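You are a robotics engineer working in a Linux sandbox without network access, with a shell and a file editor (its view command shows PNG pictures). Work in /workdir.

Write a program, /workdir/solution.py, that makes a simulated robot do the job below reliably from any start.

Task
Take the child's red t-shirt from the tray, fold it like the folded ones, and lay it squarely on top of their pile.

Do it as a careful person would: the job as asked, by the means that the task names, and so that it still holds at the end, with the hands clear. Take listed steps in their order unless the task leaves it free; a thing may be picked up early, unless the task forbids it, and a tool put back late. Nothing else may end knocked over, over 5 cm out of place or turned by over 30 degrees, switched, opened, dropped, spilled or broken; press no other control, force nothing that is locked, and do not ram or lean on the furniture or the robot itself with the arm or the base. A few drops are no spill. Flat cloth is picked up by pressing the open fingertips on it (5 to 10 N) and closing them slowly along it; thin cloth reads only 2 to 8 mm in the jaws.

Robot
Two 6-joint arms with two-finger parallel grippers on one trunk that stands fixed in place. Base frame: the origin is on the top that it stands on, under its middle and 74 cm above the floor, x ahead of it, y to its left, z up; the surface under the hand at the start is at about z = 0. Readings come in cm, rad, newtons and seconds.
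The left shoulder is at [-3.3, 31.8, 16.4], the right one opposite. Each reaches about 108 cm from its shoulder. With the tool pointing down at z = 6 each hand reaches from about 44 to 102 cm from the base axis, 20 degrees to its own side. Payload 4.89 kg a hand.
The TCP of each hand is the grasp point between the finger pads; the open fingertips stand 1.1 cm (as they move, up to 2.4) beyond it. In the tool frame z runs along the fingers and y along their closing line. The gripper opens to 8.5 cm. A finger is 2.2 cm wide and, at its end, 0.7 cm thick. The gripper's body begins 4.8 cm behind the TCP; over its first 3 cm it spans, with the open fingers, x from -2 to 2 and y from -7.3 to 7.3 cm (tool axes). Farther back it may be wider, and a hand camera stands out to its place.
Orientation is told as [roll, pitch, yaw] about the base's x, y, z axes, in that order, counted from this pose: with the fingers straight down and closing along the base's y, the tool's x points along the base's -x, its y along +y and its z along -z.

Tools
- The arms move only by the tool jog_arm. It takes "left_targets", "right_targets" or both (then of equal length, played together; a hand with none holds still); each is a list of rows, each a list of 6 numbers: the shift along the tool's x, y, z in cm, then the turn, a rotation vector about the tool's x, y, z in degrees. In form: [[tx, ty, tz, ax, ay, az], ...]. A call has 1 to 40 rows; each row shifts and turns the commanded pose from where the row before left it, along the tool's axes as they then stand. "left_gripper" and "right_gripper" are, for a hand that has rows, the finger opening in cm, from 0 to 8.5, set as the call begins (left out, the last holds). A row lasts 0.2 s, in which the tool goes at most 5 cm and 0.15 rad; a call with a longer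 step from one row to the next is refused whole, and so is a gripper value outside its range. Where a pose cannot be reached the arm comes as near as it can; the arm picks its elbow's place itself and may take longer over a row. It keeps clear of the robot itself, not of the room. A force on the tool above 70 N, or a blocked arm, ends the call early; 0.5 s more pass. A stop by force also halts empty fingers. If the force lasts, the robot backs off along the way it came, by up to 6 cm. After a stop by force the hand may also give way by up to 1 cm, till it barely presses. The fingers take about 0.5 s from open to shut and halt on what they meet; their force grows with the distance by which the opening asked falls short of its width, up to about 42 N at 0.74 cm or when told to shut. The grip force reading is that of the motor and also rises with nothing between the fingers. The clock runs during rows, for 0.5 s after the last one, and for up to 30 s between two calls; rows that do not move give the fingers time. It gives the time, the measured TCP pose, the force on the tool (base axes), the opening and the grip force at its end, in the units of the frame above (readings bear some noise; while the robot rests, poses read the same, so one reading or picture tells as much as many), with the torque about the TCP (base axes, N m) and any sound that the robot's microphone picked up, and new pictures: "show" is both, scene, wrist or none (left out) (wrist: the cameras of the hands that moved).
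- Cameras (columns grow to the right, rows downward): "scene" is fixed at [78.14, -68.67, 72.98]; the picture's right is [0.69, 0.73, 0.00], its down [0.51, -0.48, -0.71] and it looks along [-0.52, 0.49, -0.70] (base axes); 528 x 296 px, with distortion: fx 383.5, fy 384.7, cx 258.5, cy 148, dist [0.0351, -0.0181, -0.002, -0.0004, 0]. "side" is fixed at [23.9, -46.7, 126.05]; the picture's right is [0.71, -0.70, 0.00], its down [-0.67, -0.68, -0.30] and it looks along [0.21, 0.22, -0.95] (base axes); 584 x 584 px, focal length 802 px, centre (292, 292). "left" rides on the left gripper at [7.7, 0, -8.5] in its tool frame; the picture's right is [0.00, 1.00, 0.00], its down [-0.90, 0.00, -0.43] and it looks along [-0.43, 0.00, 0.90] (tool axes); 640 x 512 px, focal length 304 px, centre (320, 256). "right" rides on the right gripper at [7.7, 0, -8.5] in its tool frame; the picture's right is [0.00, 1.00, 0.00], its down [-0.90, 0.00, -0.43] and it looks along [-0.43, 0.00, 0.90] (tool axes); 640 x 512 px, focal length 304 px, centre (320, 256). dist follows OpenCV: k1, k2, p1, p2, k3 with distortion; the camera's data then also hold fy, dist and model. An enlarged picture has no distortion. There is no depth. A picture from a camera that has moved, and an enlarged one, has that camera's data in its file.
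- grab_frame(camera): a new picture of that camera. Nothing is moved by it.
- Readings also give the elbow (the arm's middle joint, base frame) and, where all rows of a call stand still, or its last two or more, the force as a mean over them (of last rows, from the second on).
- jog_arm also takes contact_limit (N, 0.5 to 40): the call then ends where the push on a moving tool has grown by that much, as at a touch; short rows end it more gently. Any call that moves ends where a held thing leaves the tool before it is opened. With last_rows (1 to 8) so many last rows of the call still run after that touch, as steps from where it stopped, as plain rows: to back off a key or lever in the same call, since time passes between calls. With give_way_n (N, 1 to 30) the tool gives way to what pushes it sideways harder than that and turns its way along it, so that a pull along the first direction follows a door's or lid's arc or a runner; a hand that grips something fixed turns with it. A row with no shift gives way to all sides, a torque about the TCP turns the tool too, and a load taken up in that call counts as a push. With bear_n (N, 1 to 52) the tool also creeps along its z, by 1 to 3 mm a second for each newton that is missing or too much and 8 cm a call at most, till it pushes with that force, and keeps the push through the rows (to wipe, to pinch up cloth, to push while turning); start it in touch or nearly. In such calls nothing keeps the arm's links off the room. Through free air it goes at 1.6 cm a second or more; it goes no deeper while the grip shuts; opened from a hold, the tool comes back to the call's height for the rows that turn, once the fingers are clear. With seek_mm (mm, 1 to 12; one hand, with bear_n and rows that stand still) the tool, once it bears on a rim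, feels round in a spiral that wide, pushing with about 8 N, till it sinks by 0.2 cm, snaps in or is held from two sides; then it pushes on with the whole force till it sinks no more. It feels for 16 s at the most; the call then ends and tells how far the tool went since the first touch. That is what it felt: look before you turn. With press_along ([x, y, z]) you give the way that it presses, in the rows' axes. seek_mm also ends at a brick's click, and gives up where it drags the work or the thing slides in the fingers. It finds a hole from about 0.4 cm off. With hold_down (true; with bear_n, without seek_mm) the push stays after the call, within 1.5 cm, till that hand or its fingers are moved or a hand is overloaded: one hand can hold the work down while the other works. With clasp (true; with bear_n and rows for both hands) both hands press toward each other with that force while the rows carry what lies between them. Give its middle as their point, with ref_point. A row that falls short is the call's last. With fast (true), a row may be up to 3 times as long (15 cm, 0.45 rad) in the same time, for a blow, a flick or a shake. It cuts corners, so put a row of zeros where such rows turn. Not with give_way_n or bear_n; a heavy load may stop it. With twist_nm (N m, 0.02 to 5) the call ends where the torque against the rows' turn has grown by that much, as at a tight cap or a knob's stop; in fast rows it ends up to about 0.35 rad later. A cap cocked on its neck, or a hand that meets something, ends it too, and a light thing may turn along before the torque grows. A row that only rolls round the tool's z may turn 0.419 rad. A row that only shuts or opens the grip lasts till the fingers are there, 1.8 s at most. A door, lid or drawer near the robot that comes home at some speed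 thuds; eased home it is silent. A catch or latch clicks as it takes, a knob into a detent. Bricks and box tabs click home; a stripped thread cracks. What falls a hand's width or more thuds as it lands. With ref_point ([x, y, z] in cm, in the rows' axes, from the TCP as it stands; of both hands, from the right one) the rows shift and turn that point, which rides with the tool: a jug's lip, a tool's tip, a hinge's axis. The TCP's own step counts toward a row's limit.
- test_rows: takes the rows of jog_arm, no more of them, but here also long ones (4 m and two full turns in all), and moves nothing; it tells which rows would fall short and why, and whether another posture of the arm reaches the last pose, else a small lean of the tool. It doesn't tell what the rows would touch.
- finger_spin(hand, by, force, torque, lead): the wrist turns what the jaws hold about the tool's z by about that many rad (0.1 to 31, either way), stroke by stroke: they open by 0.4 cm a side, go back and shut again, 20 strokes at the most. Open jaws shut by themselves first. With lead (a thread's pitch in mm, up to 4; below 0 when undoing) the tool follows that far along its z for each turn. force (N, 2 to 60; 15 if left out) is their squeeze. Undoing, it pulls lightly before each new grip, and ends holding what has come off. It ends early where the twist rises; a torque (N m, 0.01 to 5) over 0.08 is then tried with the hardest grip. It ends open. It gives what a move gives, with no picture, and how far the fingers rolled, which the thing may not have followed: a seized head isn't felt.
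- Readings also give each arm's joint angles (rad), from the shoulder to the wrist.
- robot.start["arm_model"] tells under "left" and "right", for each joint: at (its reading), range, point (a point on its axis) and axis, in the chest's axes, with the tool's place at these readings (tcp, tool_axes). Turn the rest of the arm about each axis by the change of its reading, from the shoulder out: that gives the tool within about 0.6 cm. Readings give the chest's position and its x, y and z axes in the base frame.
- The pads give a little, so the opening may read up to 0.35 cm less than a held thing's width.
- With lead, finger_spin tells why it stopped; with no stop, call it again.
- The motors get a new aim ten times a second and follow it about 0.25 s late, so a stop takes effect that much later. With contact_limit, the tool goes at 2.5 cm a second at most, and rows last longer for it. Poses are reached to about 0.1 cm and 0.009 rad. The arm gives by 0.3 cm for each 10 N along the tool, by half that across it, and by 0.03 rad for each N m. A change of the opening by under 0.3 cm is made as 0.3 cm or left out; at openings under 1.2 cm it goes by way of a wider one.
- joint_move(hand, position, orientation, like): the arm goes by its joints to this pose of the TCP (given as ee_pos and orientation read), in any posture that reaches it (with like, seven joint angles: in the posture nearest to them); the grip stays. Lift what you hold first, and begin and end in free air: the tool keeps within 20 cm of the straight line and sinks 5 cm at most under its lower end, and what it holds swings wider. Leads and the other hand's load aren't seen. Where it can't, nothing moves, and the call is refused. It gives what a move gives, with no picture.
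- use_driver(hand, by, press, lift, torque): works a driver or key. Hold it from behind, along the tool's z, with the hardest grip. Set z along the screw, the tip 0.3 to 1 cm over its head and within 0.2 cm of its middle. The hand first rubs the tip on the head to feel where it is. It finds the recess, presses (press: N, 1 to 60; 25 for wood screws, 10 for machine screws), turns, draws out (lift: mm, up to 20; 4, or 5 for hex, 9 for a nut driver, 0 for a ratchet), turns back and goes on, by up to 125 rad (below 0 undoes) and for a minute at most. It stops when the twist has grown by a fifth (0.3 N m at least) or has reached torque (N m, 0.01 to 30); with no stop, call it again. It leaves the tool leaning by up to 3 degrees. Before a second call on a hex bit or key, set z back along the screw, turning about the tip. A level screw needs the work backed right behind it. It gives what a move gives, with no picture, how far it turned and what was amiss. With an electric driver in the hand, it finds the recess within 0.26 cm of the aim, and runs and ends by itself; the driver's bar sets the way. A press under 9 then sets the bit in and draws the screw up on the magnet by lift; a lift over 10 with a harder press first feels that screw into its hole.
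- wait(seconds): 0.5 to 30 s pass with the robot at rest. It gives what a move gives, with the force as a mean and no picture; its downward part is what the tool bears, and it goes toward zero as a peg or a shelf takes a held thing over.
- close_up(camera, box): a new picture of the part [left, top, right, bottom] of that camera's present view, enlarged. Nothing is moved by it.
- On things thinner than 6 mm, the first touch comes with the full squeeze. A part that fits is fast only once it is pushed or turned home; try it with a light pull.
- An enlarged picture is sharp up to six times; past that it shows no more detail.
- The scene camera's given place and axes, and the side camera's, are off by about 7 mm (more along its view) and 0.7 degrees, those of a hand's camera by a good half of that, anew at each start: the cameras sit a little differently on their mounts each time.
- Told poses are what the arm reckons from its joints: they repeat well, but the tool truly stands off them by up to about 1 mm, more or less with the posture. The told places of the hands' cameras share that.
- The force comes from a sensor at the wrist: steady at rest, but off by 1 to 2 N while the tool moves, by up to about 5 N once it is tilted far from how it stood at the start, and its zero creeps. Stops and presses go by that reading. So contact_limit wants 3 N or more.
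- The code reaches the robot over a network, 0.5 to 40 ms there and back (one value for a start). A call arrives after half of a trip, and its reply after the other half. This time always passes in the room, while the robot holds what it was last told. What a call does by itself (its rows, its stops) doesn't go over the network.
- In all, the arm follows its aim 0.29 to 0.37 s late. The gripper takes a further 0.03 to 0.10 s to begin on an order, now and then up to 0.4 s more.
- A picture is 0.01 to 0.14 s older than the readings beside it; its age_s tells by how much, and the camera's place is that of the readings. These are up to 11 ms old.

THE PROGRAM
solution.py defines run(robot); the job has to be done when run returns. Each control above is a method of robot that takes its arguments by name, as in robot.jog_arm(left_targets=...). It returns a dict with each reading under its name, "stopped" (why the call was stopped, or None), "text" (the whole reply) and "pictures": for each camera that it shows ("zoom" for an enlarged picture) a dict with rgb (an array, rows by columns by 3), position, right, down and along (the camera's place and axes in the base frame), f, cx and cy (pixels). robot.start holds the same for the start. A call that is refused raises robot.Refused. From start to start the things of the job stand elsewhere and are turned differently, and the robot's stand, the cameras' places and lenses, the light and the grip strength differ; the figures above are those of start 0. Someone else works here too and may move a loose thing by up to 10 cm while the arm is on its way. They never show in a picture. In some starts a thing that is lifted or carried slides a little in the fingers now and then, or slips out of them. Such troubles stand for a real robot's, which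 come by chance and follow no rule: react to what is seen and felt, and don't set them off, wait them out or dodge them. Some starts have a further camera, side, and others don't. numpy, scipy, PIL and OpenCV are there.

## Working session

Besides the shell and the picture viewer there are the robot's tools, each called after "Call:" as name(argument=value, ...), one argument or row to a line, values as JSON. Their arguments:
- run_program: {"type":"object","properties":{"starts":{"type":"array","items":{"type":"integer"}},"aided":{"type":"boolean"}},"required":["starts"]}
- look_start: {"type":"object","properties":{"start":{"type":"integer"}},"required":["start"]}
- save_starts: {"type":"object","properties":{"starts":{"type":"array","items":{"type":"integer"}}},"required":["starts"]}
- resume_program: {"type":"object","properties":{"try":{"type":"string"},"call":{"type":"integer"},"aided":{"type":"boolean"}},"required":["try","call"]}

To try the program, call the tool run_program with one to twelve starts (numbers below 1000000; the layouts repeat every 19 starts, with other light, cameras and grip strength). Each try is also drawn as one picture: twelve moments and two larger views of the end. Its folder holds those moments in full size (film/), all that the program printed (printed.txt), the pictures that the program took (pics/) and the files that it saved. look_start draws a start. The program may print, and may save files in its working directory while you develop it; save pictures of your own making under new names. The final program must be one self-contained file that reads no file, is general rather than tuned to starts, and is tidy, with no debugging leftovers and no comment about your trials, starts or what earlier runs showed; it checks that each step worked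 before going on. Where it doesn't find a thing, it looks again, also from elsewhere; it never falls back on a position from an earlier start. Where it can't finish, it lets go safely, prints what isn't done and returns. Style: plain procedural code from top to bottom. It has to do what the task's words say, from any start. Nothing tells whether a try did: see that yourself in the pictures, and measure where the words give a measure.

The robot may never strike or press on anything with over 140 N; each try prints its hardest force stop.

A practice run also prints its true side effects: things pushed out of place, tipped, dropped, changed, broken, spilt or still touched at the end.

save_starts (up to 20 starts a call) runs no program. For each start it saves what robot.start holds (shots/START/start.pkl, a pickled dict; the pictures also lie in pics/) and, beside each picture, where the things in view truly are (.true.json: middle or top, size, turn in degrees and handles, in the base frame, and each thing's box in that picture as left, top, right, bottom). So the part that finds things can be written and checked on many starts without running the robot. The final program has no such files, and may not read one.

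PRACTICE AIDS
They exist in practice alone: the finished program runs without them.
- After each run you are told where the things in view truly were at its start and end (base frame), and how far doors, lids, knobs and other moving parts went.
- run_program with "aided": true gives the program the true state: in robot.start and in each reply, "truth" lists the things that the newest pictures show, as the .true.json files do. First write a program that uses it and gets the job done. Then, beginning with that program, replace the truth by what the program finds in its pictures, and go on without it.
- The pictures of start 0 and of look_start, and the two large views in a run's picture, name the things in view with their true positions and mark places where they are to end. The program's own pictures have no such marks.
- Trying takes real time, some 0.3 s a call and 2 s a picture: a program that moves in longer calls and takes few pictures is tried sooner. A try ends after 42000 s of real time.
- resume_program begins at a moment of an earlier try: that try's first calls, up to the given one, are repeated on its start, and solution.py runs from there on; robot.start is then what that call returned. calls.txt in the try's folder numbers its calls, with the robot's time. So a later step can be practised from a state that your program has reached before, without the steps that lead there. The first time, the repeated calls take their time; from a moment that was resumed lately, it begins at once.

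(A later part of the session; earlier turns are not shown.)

View /tmp/m.png

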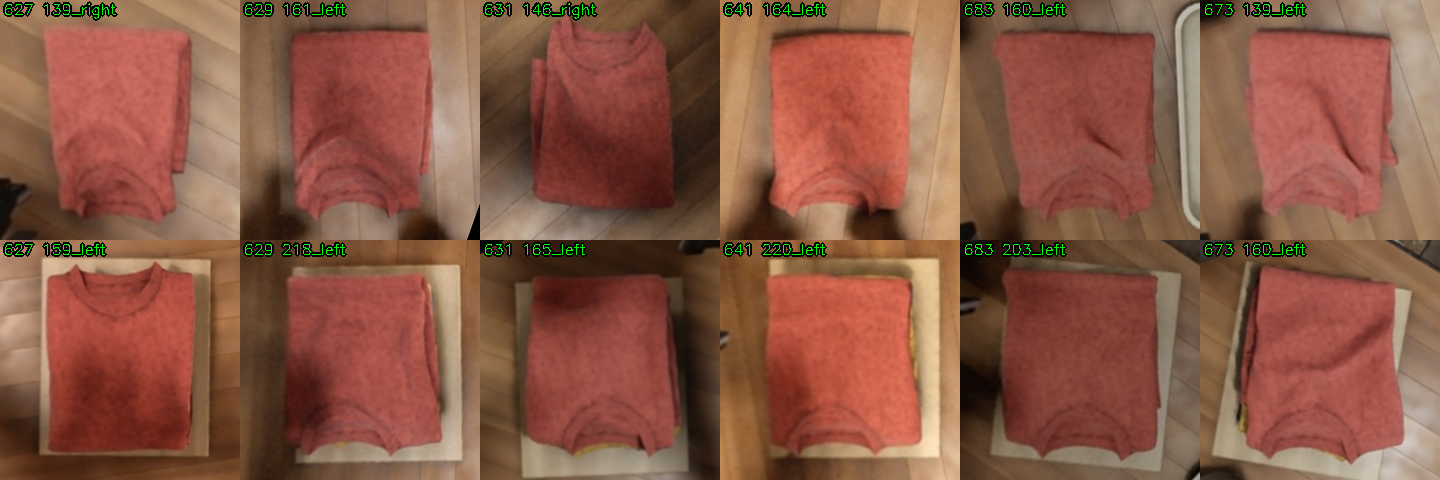

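```bash
cd /workdir; ls; wc -l dev/p*.py dev/x_*.py; cat dev/build.sh; ls /tmp/w 2>/dev/null
```

```text
__pycache__
dev
pics
runs
shots
solution.py
start0
   328 dev/p1_arms.py
   102 dev/p2_look.py
   144 dev/p35_shirt.py
   149 dev/p3_find.py
   495 dev/p4_plan.py
   477 dev/p5_steps.py
    25 dev/plan_view.py
    12 dev/pre.py
    18 dev/x_cal.py
    92 dev/x_carry.py
   111 dev/x_exp.py
    27 dev/x_fault.py
    32 dev/x_gather.py
    31 dev/x_log.py
    46 dev/x_probe.py
    11 dev/x_slide.py
  2100 total
#!/bin/bash
# build.sh [extra files...]: concatenates the parts (+ extras) into solution.py
cd /workdir; cat dev/p1_*.py dev/p2_*.py dev/p3_*.py dev/p35_*.py dev/p4_*.py dev/p5_*.py "$@" > solution.py; python -m py_compile solution.py && wc -l solution.py
a18.txt
a5.txt
ex.py
ex2.py
ex3.py
flat.py
lay.py
mt.py
reach-2.9.pkl
st.py
t.py
```

```bash
cd /workdir; cat dev/p4_plan.py
```

```text
# ---------------------------------------------------------------- planning

def map_reach(hand):
    """What it costs the hand, in leaning and crowding, to have its fingertips at each place and level."""
    tips = np.stack([raised(square(0, REACH_HALF, REACH_CELL), z) for z in REACH_LEVELS], 2)
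    costs = np.full(tips.shape[:-1], 60.0)
    for notches, bearing in [(0, 0)] + list(itertools.product(range(1, 6), np.arange(12) * np.pi / 6)):
        axes = leaning(bearing, 0, notches * NOTCH, 0)
        lean_cost = np.where(tips[..., 2] < 5, 2 if notches < 3 else 4, 0.5) * notches ** 2
        q = joints_for(hand, tips - FINGERTIP * axes[:, 2], axes) * [1, 1, 1, 1, 1, 0]
        open_cells = np.isfinite(q).all(-1) & (lean_cost < costs)
        cost = lean_cost[open_cells] + crowding(clearance(hand, q[open_cells], PARKED))
        costs[open_cells] = np.minimum(costs[open_cells], cost)
    return costs


def reach_cost(hand, tips):
    cells = (tips - [-REACH_HALF, -REACH_HALF, REACH_LEVELS[0]]) / [REACH_CELL, REACH_CELL, np.diff(REACH_LEVELS)[0]]
    return ndimage.map_coordinates(world["reach"][hand], np.moveaxis(cells, -1, 0), order=1, mode="nearest")


def level_line(first, second):
    """The line between two places on the table, as a capsule."""
    first, second = np.broadcast_arrays(raised(first[..., None, :2], 0), raised(second[..., None, :2], 0.01))
    return first, second, np.zeros(1)


def tangle_cost(left, right):
    """What it costs that the arms come near each other, or cross, with the hands at these places."""
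    return 0.08 * np.clip(20 - gap(level_line(SHOULDER["left"], left), level_line(SHOULDER["right"], right)), 0, None) ** 2


def pair_cost(left, right):
    return reach_cost("left", left) + reach_cost("right", right) + tangle_cost(left, right)


def snag_cost(first, second, margin=8):
    """What it costs that cloth hanging between two places comes near the mast or an arm's foot."""
    feet = np.array([[0, 0, 0], *(SHOULDER[hand] * [1, 1, 0] for hand in HANDS)])
    room = gap(level_line(first, second), (feet, feet - [[9, 0, 0], [1, 0, 0], [1, 0, 0]], np.array([2, 8, 8])))
    return 0.1 * np.clip(margin - room, 0, None) ** 2 + 100 * (room < 0)


def depth_in_tray(places):
    return depth_in(world["tray"], places) if world["tray"] else np.full(places.shape[:-1], -np.inf)


def table_depth(places):
    """How far the places are inside the part of the table that the robot and the tray leave free."""
    feet = [length(places) - 7] + [length(places - SHOULDER[hand][:2]) - 9 for hand in HANDS]
    return np.min([depth_in(world["table"], places), -depth_in_tray(places), *feet], 0)


def free_depth(places):
    """How far the places are inside the bare part of the table."""
    return np.minimum(table_depth(places), -depth_in(dict(world["pile"], size=BOARD), places) - 0.5)


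def ground(place):
    """The height of what the fingers meet under the cloth at this place."""
    return PILE_HEIGHT * (depth_in(world["pile"], place) > -1)


def stroke_lines(kind, span, sense):
    """The ways of the two hands' fingertips through a stroke. Sense 1 has the left hand on the stroke's left."""
    corners = np.insert(STROKES[kind]["way"] + [(-1.5, 2), (0, 1)], 1, 1, axis=1)
    line = subdivide(corners, np.ceil(length(np.diff(corners, axis=0)) / 4.5))
    return np.array([line * [1, side * span / 2, 1] for side in (sense, -sense)])


def best_sites(kind, span, sense):
    """Frames in which a stroke could end, each with its cost, the best first.

    Two hands cannot carry the bundle past the mast, so the shirt had better lie on the pile's side of that.
    """
    stroke, lines = STROKES[kind], stroke_lines(kind, span, sense)
    middles = square(0, REACH_HALF, 2.0).reshape(-1, 2)
    middles = middles[free_depth(middles) > 0]
    alongs = np.tile(direction(np.radians(np.arange(0, 360, 5))), (len(middles), 1))
    middles, cost = middles.repeat(72, 0), np.zeros(len(alongs))

    def placed(along, left, z=0.5):
        return raised(middles + along * alongs + left * leftward(alongs), z)

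    if kind != "relay":
        cost += 40 * ((placed(-12, 0)[:, 0] - BASE_LINE) * (world["pile"]["middle"][0] - BASE_LINE) < 0)
    outline = subdivide(stroke["body"], np.ceil(length(np.diff(stroke["body"], axis=0)) / 4))
    inner = outline[1::3] * (1, 0.3)
    for (along, left), side in itertools.product(np.r_[outline, inner], (1, -1)):
        depth = free_depth(placed(along, side * left)[:, :2])
        cost += 0.02 * np.clip(5 - depth, 0, None) ** 2 + (4 if kind == "hem" else 1.5) * np.clip(1 - depth, 0, None) ** 2
        middles, alongs, cost = middles[cost < 60], alongs[cost < 60], cost[cost < 60]
    for left, right in np.moveaxis(lines, 1, 0)[::-3]:
        left, right = placed(*left), placed(*right)
        cost += 0.3 * (reach_cost("left", left) + reach_cost("right", right)) + 0.5 * snag_cost(left, right)
        cost += tangle_cost(left, right)
        middles, alongs, cost = middles[cost < 60], alongs[cost < 60], cost[cost < 60]
    for (along, left), side in itertools.product(stroke["sleeves"], (1, -1)):
        depth = free_depth(placed(along, side * left)[:, :2])
        cost += 0.5 * np.clip((5 if kind == "hem" else 3) - depth, 0, None) ** 2
    for (along, left), side in itertools.product(stroke["either"], (1, -1)):
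        cost += np.minimum(*(reach_cost(hand, placed(along, side * left)) for hand in HANDS))
    for along, left in stroke["both"]:
        left, right = placed(along, sense * left), placed(along, -sense * left)
        cost += pair_cost(left, right) + sum(0.5 * np.clip(4 - free_depth(grip[:, :2]), 0, None) ** 2 for grip in (left, right))
    sites = []
    while len(sites) < stroke["choices"] and cost.size and cost.min() < 90:
        best = cost.argmin()
        sites.append((cost[best], frame(middles[best], alongs[best])))
        cost[length(middles - middles[best]) + 25 * length(alongs - alongs[best]) < (5 if kind == "hem" else 7)] = np.inf
    return sites


def arcs(offsets, start, end, count):
    """The best curved ways between two places, with their costs, for hands that keep these offsets from them.

    An arm cannot sweep past the mast on the far side of it.
    """
    share = np.linspace(0, 1, count)[:, None]
    bends = square(0, 42, 7).reshape(-1, 1, 2)
    ways = (1 - share) * start[:2] + share * end[:2] + 2 * share * (1 - share) * bends
    ways = raised(ways, np.interp(np.arange(count), [0, min(7, count - 1)], [start[2], end[2]]))
    costs = sum(0.4 * reach_cost(hand, ways + offset).sum(1) for hand, offset in offsets.items())
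    costs += 0.002 * length(bends[:, 0]) ** 2
    for hand in offsets:
        beyond = np.where(MIRROR[hand] * ways[..., 1] > 0, ways[..., 0] - BASE_LINE, -10)
        costs += 100 * ((beyond.max(1) > 0) & (beyond.min(1) < -25))
    best = np.argsort(costs)[:20]
    return ways[best], costs[best]


def carry_route(starts, ends, span):
    """The ways of both hands that carry the shirt between them, and their cost."""
    count = max(int(length(ends - starts).max() / 3.8) + 3, 8)
    (left, left_cost), (right, right_cost) = (arcs({hand: 0}, *way, count) for hand, *way in zip(HANDS, starts, ends))
    left, right = np.broadcast_arrays(left[:, None], right)
    costs = snag_cost(left, right) + 0.3 * tangle_cost(left, right) + np.clip(length(left - right) - span, 0, None) ** 2
    costs = costs.sum(-1) + left_cost[:, None] + right_cost
    best = np.unravel_index(costs.argmin(), costs.shape)
    return np.array([left[best], right[best]]), costs[best] + 0.1 * count


def postures(hand, tips, closings, aheads, stiffness):
    """The joint angles and their costs for every orientation of the tool at every place of a path.

    The orientations are a grid: jaws this way round or that, and notches of leaning across and along
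    the closing line and of twist. Each place has a stiffness against each of the three kinds of notch.
    """
    flip, side, ahead, twist = np.meshgrid([1, -1], np.arange(-5, 6), np.arange(-5, 6), np.arange(-6, 7), indexing="ij")
    for tip, closing, wanted, stiff in zip(tips, closings, aheads, stiffness):
        axes = leaning(closing + (flip < 0) * np.pi, side * NOTCH, flip * wanted + ahead * NOTCH, twist * NOTCH)
        q = joints_for(hand, tip - FINGERTIP * axes[..., 2], axes)
        cost = stiff[0] * side ** 2.0 + stiff[1] * ahead ** 2 + stiff[2] * twist ** 2
        usable = (cost < 52) & (np.abs(q[..., 5]) < 2.6) & np.isfinite(q).all(-1)
        cost[usable] += crowding(clearance(hand, q[usable]))
        yield q, np.where(usable & (cost < 100), cost, np.inf)


def cheapest_way(hand, grid, other_way):
    """The cheapest sequence of postures in which the orientation changes by a notch at most, and its cost.

    The shoulder cannot turn through straight behind, so all postures keep to one side of that.
    """
    totals, toll = [], 0.3
    pan_side = np.sign(np.nansum([q[..., 0].flat[cost.argmin()] for q, cost in grid]))
    for (q, cost), other_q in zip(grid, other_way):
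        before = totals[-1] if totals else np.zeros(cost.shape)
        for axis in (1, 2, 3):
            before = np.minimum(before, ndimage.minimum_filter1d(before, 3, axis, mode="nearest") + toll)
        total = np.where(pan_side * q[..., 0] > -2.4, before + cost, np.inf)
        usable = np.isfinite(total)
        if not usable.any():
            return np.inf, None
        if other_q is not None:
            arm = pick(links(hand, q[usable]), slice(2, None))
            total[usable] += crowding(gap(arm, links(OTHER[hand], other_q)) - world["keep_off"])
        totals.append(total)
    cells = np.moveaxis(np.indices(totals[0].shape), 0, -1)
    tolls, way = 0, []
    for total, (q, _) in zip(totals[::-1], grid[::-1]):
        cell = np.unravel_index((total + tolls).argmin(), total.shape)
        way.insert(0, q[cell])
        steps = np.abs(cells - cell)
        tolls = np.where((steps.max(-1) > 1) | (steps[..., 0] > 0), np.inf, toll * steps.sum(-1))
    return totals[-1].min(), np.array(way)


def plan(paths):
    """The cost and the joint angles for the hands along their paths; None if there are none. An idle arm is parked."""
    grids = {hand: list(postures(hand, *path)) for hand, path in paths.items()}
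    ways = {hand: itertools.repeat(None if hand in paths else PARKED) for hand in HANDS}
    costs = {}
    for hand in list(paths) * len(paths):
        costs[hand], ways[hand] = cheapest_way(hand, grids[hand], ways[OTHER[hand]])
        if ways[hand] is None:
            return np.inf, None
    for hand in paths:
        other_way = ways[OTHER[hand]] if OTHER[hand] in paths else PARKED
        if clearance(hand, ways[hand], other_way).min() < 0 or np.abs(np.diff(ways[hand], axis=0)).max() > 1.2:
            return np.inf, None
    return sum(costs.values()), {hand: ways[hand] for hand in paths}


def stiffness_along(count, air, end):
    """Stiff at the pinch, where both fingertips must touch, and as given in the air and at the end."""
    stiffness = np.tile(np.array(air, float), (count, 1))
    stiffness[:PINCH + 2] = [0.3, 0.5, 0.3]
    stiffness[PINCH - 1:PINCH + 1] = [3.5, 99, 4]
    stiffness[-3:] = end
    return stiffness


def plan_stroke(kind, tips, pinch=True):
    """The cost and the joint angles for both hands along the ways of their fingertips, which may begin with a pinch."""
    count = tips.shape[1]
    closings = np.unwrap(heading(tips[0] - tips[1])) + (0 if kind == "hem" else np.pi / 2)
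    stiffness = stiffness_along(count + (0 if pinch else PINCH + 2), [0.08, 0.08, 0.02], [0.4, 0.4, 0.6 if kind == "hem" else 0.03])
    return plan({hand: (way, closings, np.zeros(count), stiffness[-count:]) for hand, way in zip(HANDS, tips)})


def sites_for(kind, sense):
    """The sites at which the arms can make a kind of stroke, with their costs, the best first.

    They are worked out once. The cost includes the site's outlook: roughly what the rest of the job costs from there.
    """
    if (kind, sense) not in world["sites"]:
        lines, sites = stroke_lines(kind, STROKES[kind]["span"], sense), []
        for cost, site in best_sites(kind, STROKES[kind]["span"], sense):
            if kind != "relay":
                cost += 0.2 * plan_stroke(kind, raised(from_frame(site, lines[..., :2]), lines[..., 2]), False)[0]
            if cost < DEAD_END:
                site["outlook"] = folding_cost(site) if kind == "hem" else outlook(hem_options(site)) if kind == "sleeves" else 0
                sites.append((cost + site["outlook"], site))
        world["sites"][kind, sense] = sorted(sites, key=lambda site: site[0])
    return world["sites"][kind, sense]


def outlook(options):
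    return min([DEAD_END] + [option[0] for option in options])


def pass_options(kind, grips, span, side=0, count=None):
    """The ways of both hands' fingertips from the grips through a stroke, with cost and site, the best first.

    The first grip is to end on the stroke's left (side 1), on its right (-1) or on either (0).
    So many of the best sites are tried.
    """
    lifts = np.array([raised(grip, ground(grip)) + np.outer(APPROACH + (4.5, 9, 13.5), UP) for grip in grips])
    options = []
    for sense, order in [(sense, order) for sense in (1, -1) for order in (1, -1) if side in (0, sense * order)]:
        starts, lines = lifts[::order], stroke_lines(kind, span, sense)
        pinch_cost = tangle_cost(*starts[:, 0]) + sum(reach_cost(*task)[PINCH] for task in zip(HANDS, starts))
        for cost, site in sites_for(kind, sense)[:count] if pinch_cost < 60 else ():
            strokes = raised(from_frame(site, lines[..., :2]), lines[..., 2])
            route, route_cost = carry_route(starts[:, -1], strokes[:, 0], span)
            if pinch_cost + route_cost < 80:
                tips = np.concatenate([starts, route[:, 1:-1], strokes], 1)
                options.append((cost + pinch_cost + route_cost, tips, dict(site, kind=kind, side=sense * order, order=order)))
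    return sorted(options, key=lambda option: option[0])


def hem_options(site):
    """The options for the pass by the hem, once the shirt has been laid down at this site by its sleeves."""
    (along, left), = STROKES["sleeves"]["both"]
    return pass_options("hem", from_frame(site, [(along, -left), (along, left)]), STROKES["hem"]["span"], 1, 5)


def relay_options(grips, span, side):
    """The options for a relay, the best first. Their sites hold the options for the pass that is to follow."""
    options = []
    for cost, tips, site in pass_options("relay", grips, span):
        onward = pass_options("sleeves", tips[::site["order"], -1, :2], span, side, 3)
        options.append((cost + outlook(onward), tips, dict(site, outlook=outlook(onward), onward=onward)))
    return sorted(options, key=lambda option: option[0])


def best_pass(options, look_ahead=True):
    """The cost, the joint angles and the site of the option that the arms can best follow and go on from."""
    best = np.inf, None, None
    for rough_cost, tips, site in options[:40]:
        if best[0] < rough_cost + 5:
            break
        cost, ways = plan_stroke(site["kind"], tips)
        print("   option" if look_ahead else "      option", round(rough_cost, 1), site["kind"], site["side"] * site["order"], site["middle"], round(np.degrees(heading(site["along"]))), "dp", round(cost, 1))  # DEV
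        cost = rough_cost + 0.5 * cost if cost < 200 else np.inf
        if look_ahead and site["kind"] != "hem" and cost < best[0]:
            onward = site["onward"] if site["kind"] == "relay" else hem_options(site)
            cost += min(best_pass(onward[:4], False)[0], DEAD_END) - site["outlook"]
        best = min(best, (cost, ways, site), key=lambda choice: choice[0])
    return best if np.isfinite(best[0]) else (np.inf, None, None)


def plan_pass(kind, grips, span, side):
    """Joint angles for both hands to pinch the grips, carry the shirt and lay it down, and the site.

    Where the mast stands between the shirt and all good sites, the plan is for a relay instead: the
    shirt is put down where the hands can take hold of it by its sleeves anew and go on.
    """
    cost, ways, site = best_pass(pass_options(kind, grips, span, side))
    if cost > DEAD_END / 2 and kind == "sleeves":
        relay = best_pass(relay_options(grips, span, side))
        cost, ways, site = relay if relay[0] < min(cost - 40, DEAD_END) or ways is None else (cost, ways, site)
    if ways is None:
        raise Setback("the hands have no way to spread the shirt from where it lies")
    print("   planned", round(cost, 1))  # DEV
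    return ways, site


def plan_course(courses, half):
    """The cost and the joint angles for the best of these courses of the fingertips.

    Both hands go this far to the course's sides, or else one keeps to it, by preference one that is out.
    """
    teams = [dict(zip(HANDS, (side, -side))) for side in (half, -half)] if half else [{hand: 0} for hand in HANDS]
    choices = [(np.inf, None)]
    for team, course in itertools.product(teams, courses):
        tips, closings, *rest = course(team)
        across = raised(leftward(direction(closings)), 0)
        paths = {hand: (tips + offset * across, closings, *rest) for hand, offset in team.items()}
        lines = [path[0] for path in paths.values()]
        barred = half and max(tangle_cost(*lines).max(), snag_cost(*lines).max()) > 30
        if not barred and all(reach_cost(*task).max() < 55 for task in zip(paths, lines)):
            cost, ways = plan(paths)
            choices.append((cost + 3 * sum(np.allclose(joints(hand), PARKED, atol=0.05) for hand in team), ways))
    return min(choices, key=lambda choice: choice[0])


def plan_fold(grip, goal, end_height, half=0):
    """Joint angles to pinch the grip and take it over to the goal in an arch, with the fingers trailing."""
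    reach = length(goal - grip)
    angles = np.linspace(0, np.pi, max(8, int(reach / 3)))[1:]
    shares = (1 - np.cos(angles)) / 2
    arch = raised(grip + shares[:, None] * (goal - grip), 0.3 + (end_height - 0.3) * shares + 0.41 * reach * np.sin(angles))
    tips = np.concatenate([raised(np.tile(grip, (PINCH + 1, 1)), APPROACH), arch])
    aheads = np.r_[np.zeros(PINCH + 1), -0.6 * angles / np.pi]
    course = tips, np.full(len(tips), heading(goal - grip)), aheads, stiffness_along(len(tips), [0.6, 0.2, 1.5], [1, 0.5, 3])
    return plan_course([lambda hands: course], half)


def plan_pull(shirt, along, limit, cost_after):
    """Joint angles for a hand to pull the flat shirt to where the next fold costs less than the limit; else None.

    It is pulled by the middle of an edge, by preference that of the hem, which lies this way.
    """
    middle, best = shirt["cells"].mean(0), (limit, None)
    room = min(free_depth(shirt["outline"]).min(), 0) - 1.5
    for quarter, way in itertools.product(range(4), (5, 9)):
        out = direction(heading(along) + quarter * np.pi / 2)
        toll = way + (45 if quarter else 25)
        if toll < best[0] and free_depth(shirt["outline"] + way * out).min() > room:
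            grip = extreme(shirt["cells"][np.abs((shirt["cells"] - middle) @ leftward(out)) < 0.3], out) - 1.5 * out
            cost, ways = plan_fold(grip, grip + (way + 0.5) * out, 1.0)
            best = min(best, (toll + cost + cost_after(way * out), ways), key=lambda choice: choice[0])
    print("   pull", round(limit, 1), round(best[0], 1), best[1] and list(best[1]))  # DEV
    return best[1]


def moved(box, local):
    return frame(from_frame(box, local), box["along"], box["size"])


def plan_carry(bundle, pile):
    """Joint angles for both hands to peel the bundle up by its fold, turn it and lay it on the pile, collar first."""
    source, target = moved(bundle, (bundle["size"][0] / 2 - CARRY_INSET, 0)), moved(pile, (bundle["size"][0] / 2 - CARRY_LEAD, 0))
    heights = np.linspace(0.8 + ground(bundle["middle"]), LAY[0, 1], 9)
    peel = raised(from_frame(source, np.outer(np.minimum(0.7 * (heights - heights[0]), 12), (-1, 0))), heights)
    lift = np.r_[peel[0] + np.outer(APPROACH, UP), peel[1:]]
    lay = raised(from_frame(target, LAY * (1, 0)), LAY[:, 1])
    first = heading(source["along"])
    shortest = angle_between(source, target)

    def course(team, turn):
        count = int(max(length(lay[0] - lift[-1]) / 3.8, abs(turn) / 0.2)) + 3
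        turns = first + turn * np.linspace(0, 1, count)
        ways, costs = arcs({hand: side * raised(leftward(direction(turns)), 0) for hand, side in team.items()}, lift[-1], lay[0], count)
        route = ways[(costs + snag_cost(ways, ways, 16).sum(1)).argmin()]
        tips = np.concatenate([lift, route[1:-1], lay])
        closings = np.r_[np.full(len(lift), first), turns[1:-1], np.full(len(lay), first + turn)]
        stiffness = stiffness_along(len(tips), [0.3, 0.15, 0.4], [1, 0.3, 3])
        return tips, closings, np.zeros(len(tips)), stiffness

    turns = [turn for turn in (shortest, shortest - np.copysign(2 * np.pi, shortest)) if abs(turn) < 4]
    return plan_course([functools.partial(course, turn=turn) for turn in turns], bundle["size"][1] / 2 - 1.8)


def swung(pile, shifts, turns, share, local):
    """Where a place on the pile is after this share of a slide, which is a steady turn about a fixed point."""
    reach = share * np.sinc(share * turns / (2 * np.pi)) / np.sinc(turns / (2 * np.pi))
    middles = pile["middle"] @ (1, 1j) + shifts @ (1, 1j) * reach * np.exp(0.5j * turns * (share - 1))
    places = middles + complex(*local) * np.exp(1j * (heading(pile["along"]) + turns * share))
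    return np.stack([places.real, places.imag], -1)


def trailed(board, corner, path):
    """The frames that the board goes through as this corner is dragged along a path; the far corner trails."""
    frames = [board]
    for place in path[1:]:
        along = direction(heading(place - from_frame(frames[-1], -corner)) - heading(corner))
        frames.append(frame(place - corner @ [along, leftward(along)], along, BOARD))
    return frames


def misfit(first, second):
    """About how far apart the same points of two boards are."""
    return np.hypot(length(first["middle"] - second["middle"]), 14 * angle_between(first, second))


def board_room(places, bundle):
    """How far the places are from the table's edge, the robot and the tray, and from the bundle if that is there."""
    return np.minimum(table_depth(places), -depth_in(bundle, places) - 3 if bundle else np.inf)


def plan_drag(board, goal, bundle, misses):
    """Joint angles for a hand to drag a corner of the board toward the goal, the board's frames on the way, and the corner.

    The shut fingers lean outward, clear of the shirts, and press with their lower edge. Corners at
    which they have missed before are less welcome. Gives None if no stroke brings the board nearer.
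    """
    shift, turn = goal["middle"] - board["middle"], angle_between(board, goal)
    shares = np.linspace(0, 1, int(length(shift) / 3 + abs(turn) / 0.16) + 3)
    flip, lean, bearing, lag = (grid.reshape(-1, 1) for grid in np.meshgrid(
        [1, -1], np.arange(2, 5) * NOTCH, np.arange(-5, 6) * NOTCH, [0, 0.5, 1]))
    best = 0.4, None
    for corner in RIM[np.abs(RIM).min(1) > 0.49] * (BOARD - 2 * BOARD_INSET):
        path = swung(board, shift, turn, shares, corner)
        frames = trailed(board, corner, path)
        rooms = np.array([board_room(from_frame(each, RIM * BOARD), bundle) for each in frames])
        gains = misfit(board, goal) - np.array([misfit(each, goal) for each in frames])
        gains[np.cumsum((rooms < np.minimum(rooms[0], 0) - 1).any(1)) > 0] = 0
        gains *= 0.5 ** sum(length(miss - path[0]) < 5 for miss in misses)
        turns = np.unwrap([angle_between(board, each) for each in frames])
        aside = bearing - lag * turns
        axes = leaning(heading(corner @ board["axes"]) + turns + aside + flip * np.pi / 2, flip * lean, 0, 0)
        tcp = raised(path, BOARD_HEIGHT) - FINGERTIP * axes[..., 2] + flip[..., None] * FINGER_WIDTH / 2 * axes[..., 0]
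        tcp = np.concatenate([tcp[:, :1] + UP - np.outer((15, 10, 5, 0), (1, 1, 1)) * axes[:, :1, :, 2], tcp], 1)
        axes = np.concatenate([axes[:, :1].repeat(PINCH, 1), axes], 1)
        for hand in HANDS:
            q = joints_for(hand, tcp, axes)
            room = np.where(np.abs(np.diff(q, axis=1, prepend=q[:, :1])).max(-1) < 0.5, clearance(hand, q, PARKED), -1)
            room = np.minimum.accumulate(room, 1)[:, PINCH:]
            doubts = 0.03 * crowding(room) + 0.3 * lag * np.abs(turns) + 0.1 * (lean - 0.7) ** 2
            doubts += 0.06 * np.maximum.accumulate(aside ** 2, 1) + 9 * np.cumsum(np.abs(aside) > 1.6, 1)
            scores = gains * np.clip(1 - doubts, 0, 1) * (room > 0.8)
            option, end = np.unravel_index(scores.argmax(), scores.shape)
            if scores.max() > best[0]:
                best = scores.max(), ({hand: q[option, :PINCH + end + 1]}, frames[:end + 1], path[0])
                note = hand, corner, "lean %d bearing %d lag %.1f flip %d share %.2f room %.1f" % (np.degrees(lean[option, 0]), np.degrees(bearing[option, 0]), lag[option, 0], flip[option, 0], shares[end], room[option, end])  # DEV
    print("      drag", *(note if best[1] else ()))  # DEV
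    return best[1]


def board_sites(bundle, pile):
    """Frames to which the pile can be slid on its board so that both hands reach it, with their costs, the best first."""
    turns = np.radians(np.arange(-130, 131, 10))
    shifts = square(0, 48, 2.0).reshape(-1, 2).repeat(len(turns), 0)
    turns = np.resize(turns, len(shifts))
    cost = 0.2 * length(shifts) + 6 * np.abs(turns)
    corners = raised(from_frame(bundle, [[(9, 7.5)], [(9, -7.5)]]), 0.5)
    side = 7.5 if pair_cost(*corners) < pair_cost(*corners[::-1]) else -7.5
    for along, z in LAY[[1, 5, -1]]:
        cost += pair_cost(*(raised(swung(pile, shifts, turns, 1, (along + 9, left)), z) for left in (side, -side)))
    for local in RIM * (BOARD + 1.6):
        shifts, turns, cost = shifts[cost < 90], turns[cost < 90], cost[cost < 90]
        room = board_room(swung(pile, shifts, turns, np.linspace(0, 1, 9)[:, None], local), bundle)
        cost[(room < np.minimum(room[0], 0) - 0.5).any(0)] = np.inf
    sites = []
    while len(sites) < 4 and cost.size and cost.min() < 90:
        best = cost.argmin()
        along = direction(heading(pile["along"]) + turns[best])
        sites.append((cost[best], frame(pile["middle"] + shifts[best], along, pile["size"])))
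        cost[length(shifts - shifts[best]) + 20 * np.abs(turns - turns[best]) < 7] = np.inf
    return sites


def plan_delivery(bundle, pile):
    """The cost of getting the bundle onto the pile, and the frame in which the pile must stand for that."""
    best = plan_carry(bundle, pile)[0], pile
    for rough_cost, goal in board_sites(bundle, pile) if best[0] > 70 else ():
        if rough_cost + 25 < best[0]:
            cost = rough_cost + plan_carry(bundle, goal)[0]
            best = min(best, (cost, goal), key=lambda choice: choice[0])
    return best


def folding_cost(site):
    """What the folds and the carry to the pile cost over the usual, if the shirt's hem is laid down at this site."""
    moves = [[(v, side * u), (v, side * (18 - u))] for v, u in ((-28.5, 19), (-4, 13.5)) for side in (1, -1)]
    costs = [plan_fold(*from_frame(site, move), 1.5)[0] for move in moves]
    costs.append(plan_fold(*from_frame(site, [(-39.5, 0), (-1, 0)]), 2.4, 6.8)[0] - 10)
    delivery, goal = plan_delivery(frame(from_frame(site, (-7, 0)), -site["along"], FOLDED), world["pile"])
    costs = np.clip(np.multiply(costs + [delivery - 10], (1.4, 1.4, 1, 1, 1, 1)), 0, 180)
    print("      folding", np.round(costs, 1))  # DEV
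    return np.sum(0.3 * costs + 0.008 * costs ** 2) + SLIDE_COST * (goal is not world["pile"])
```

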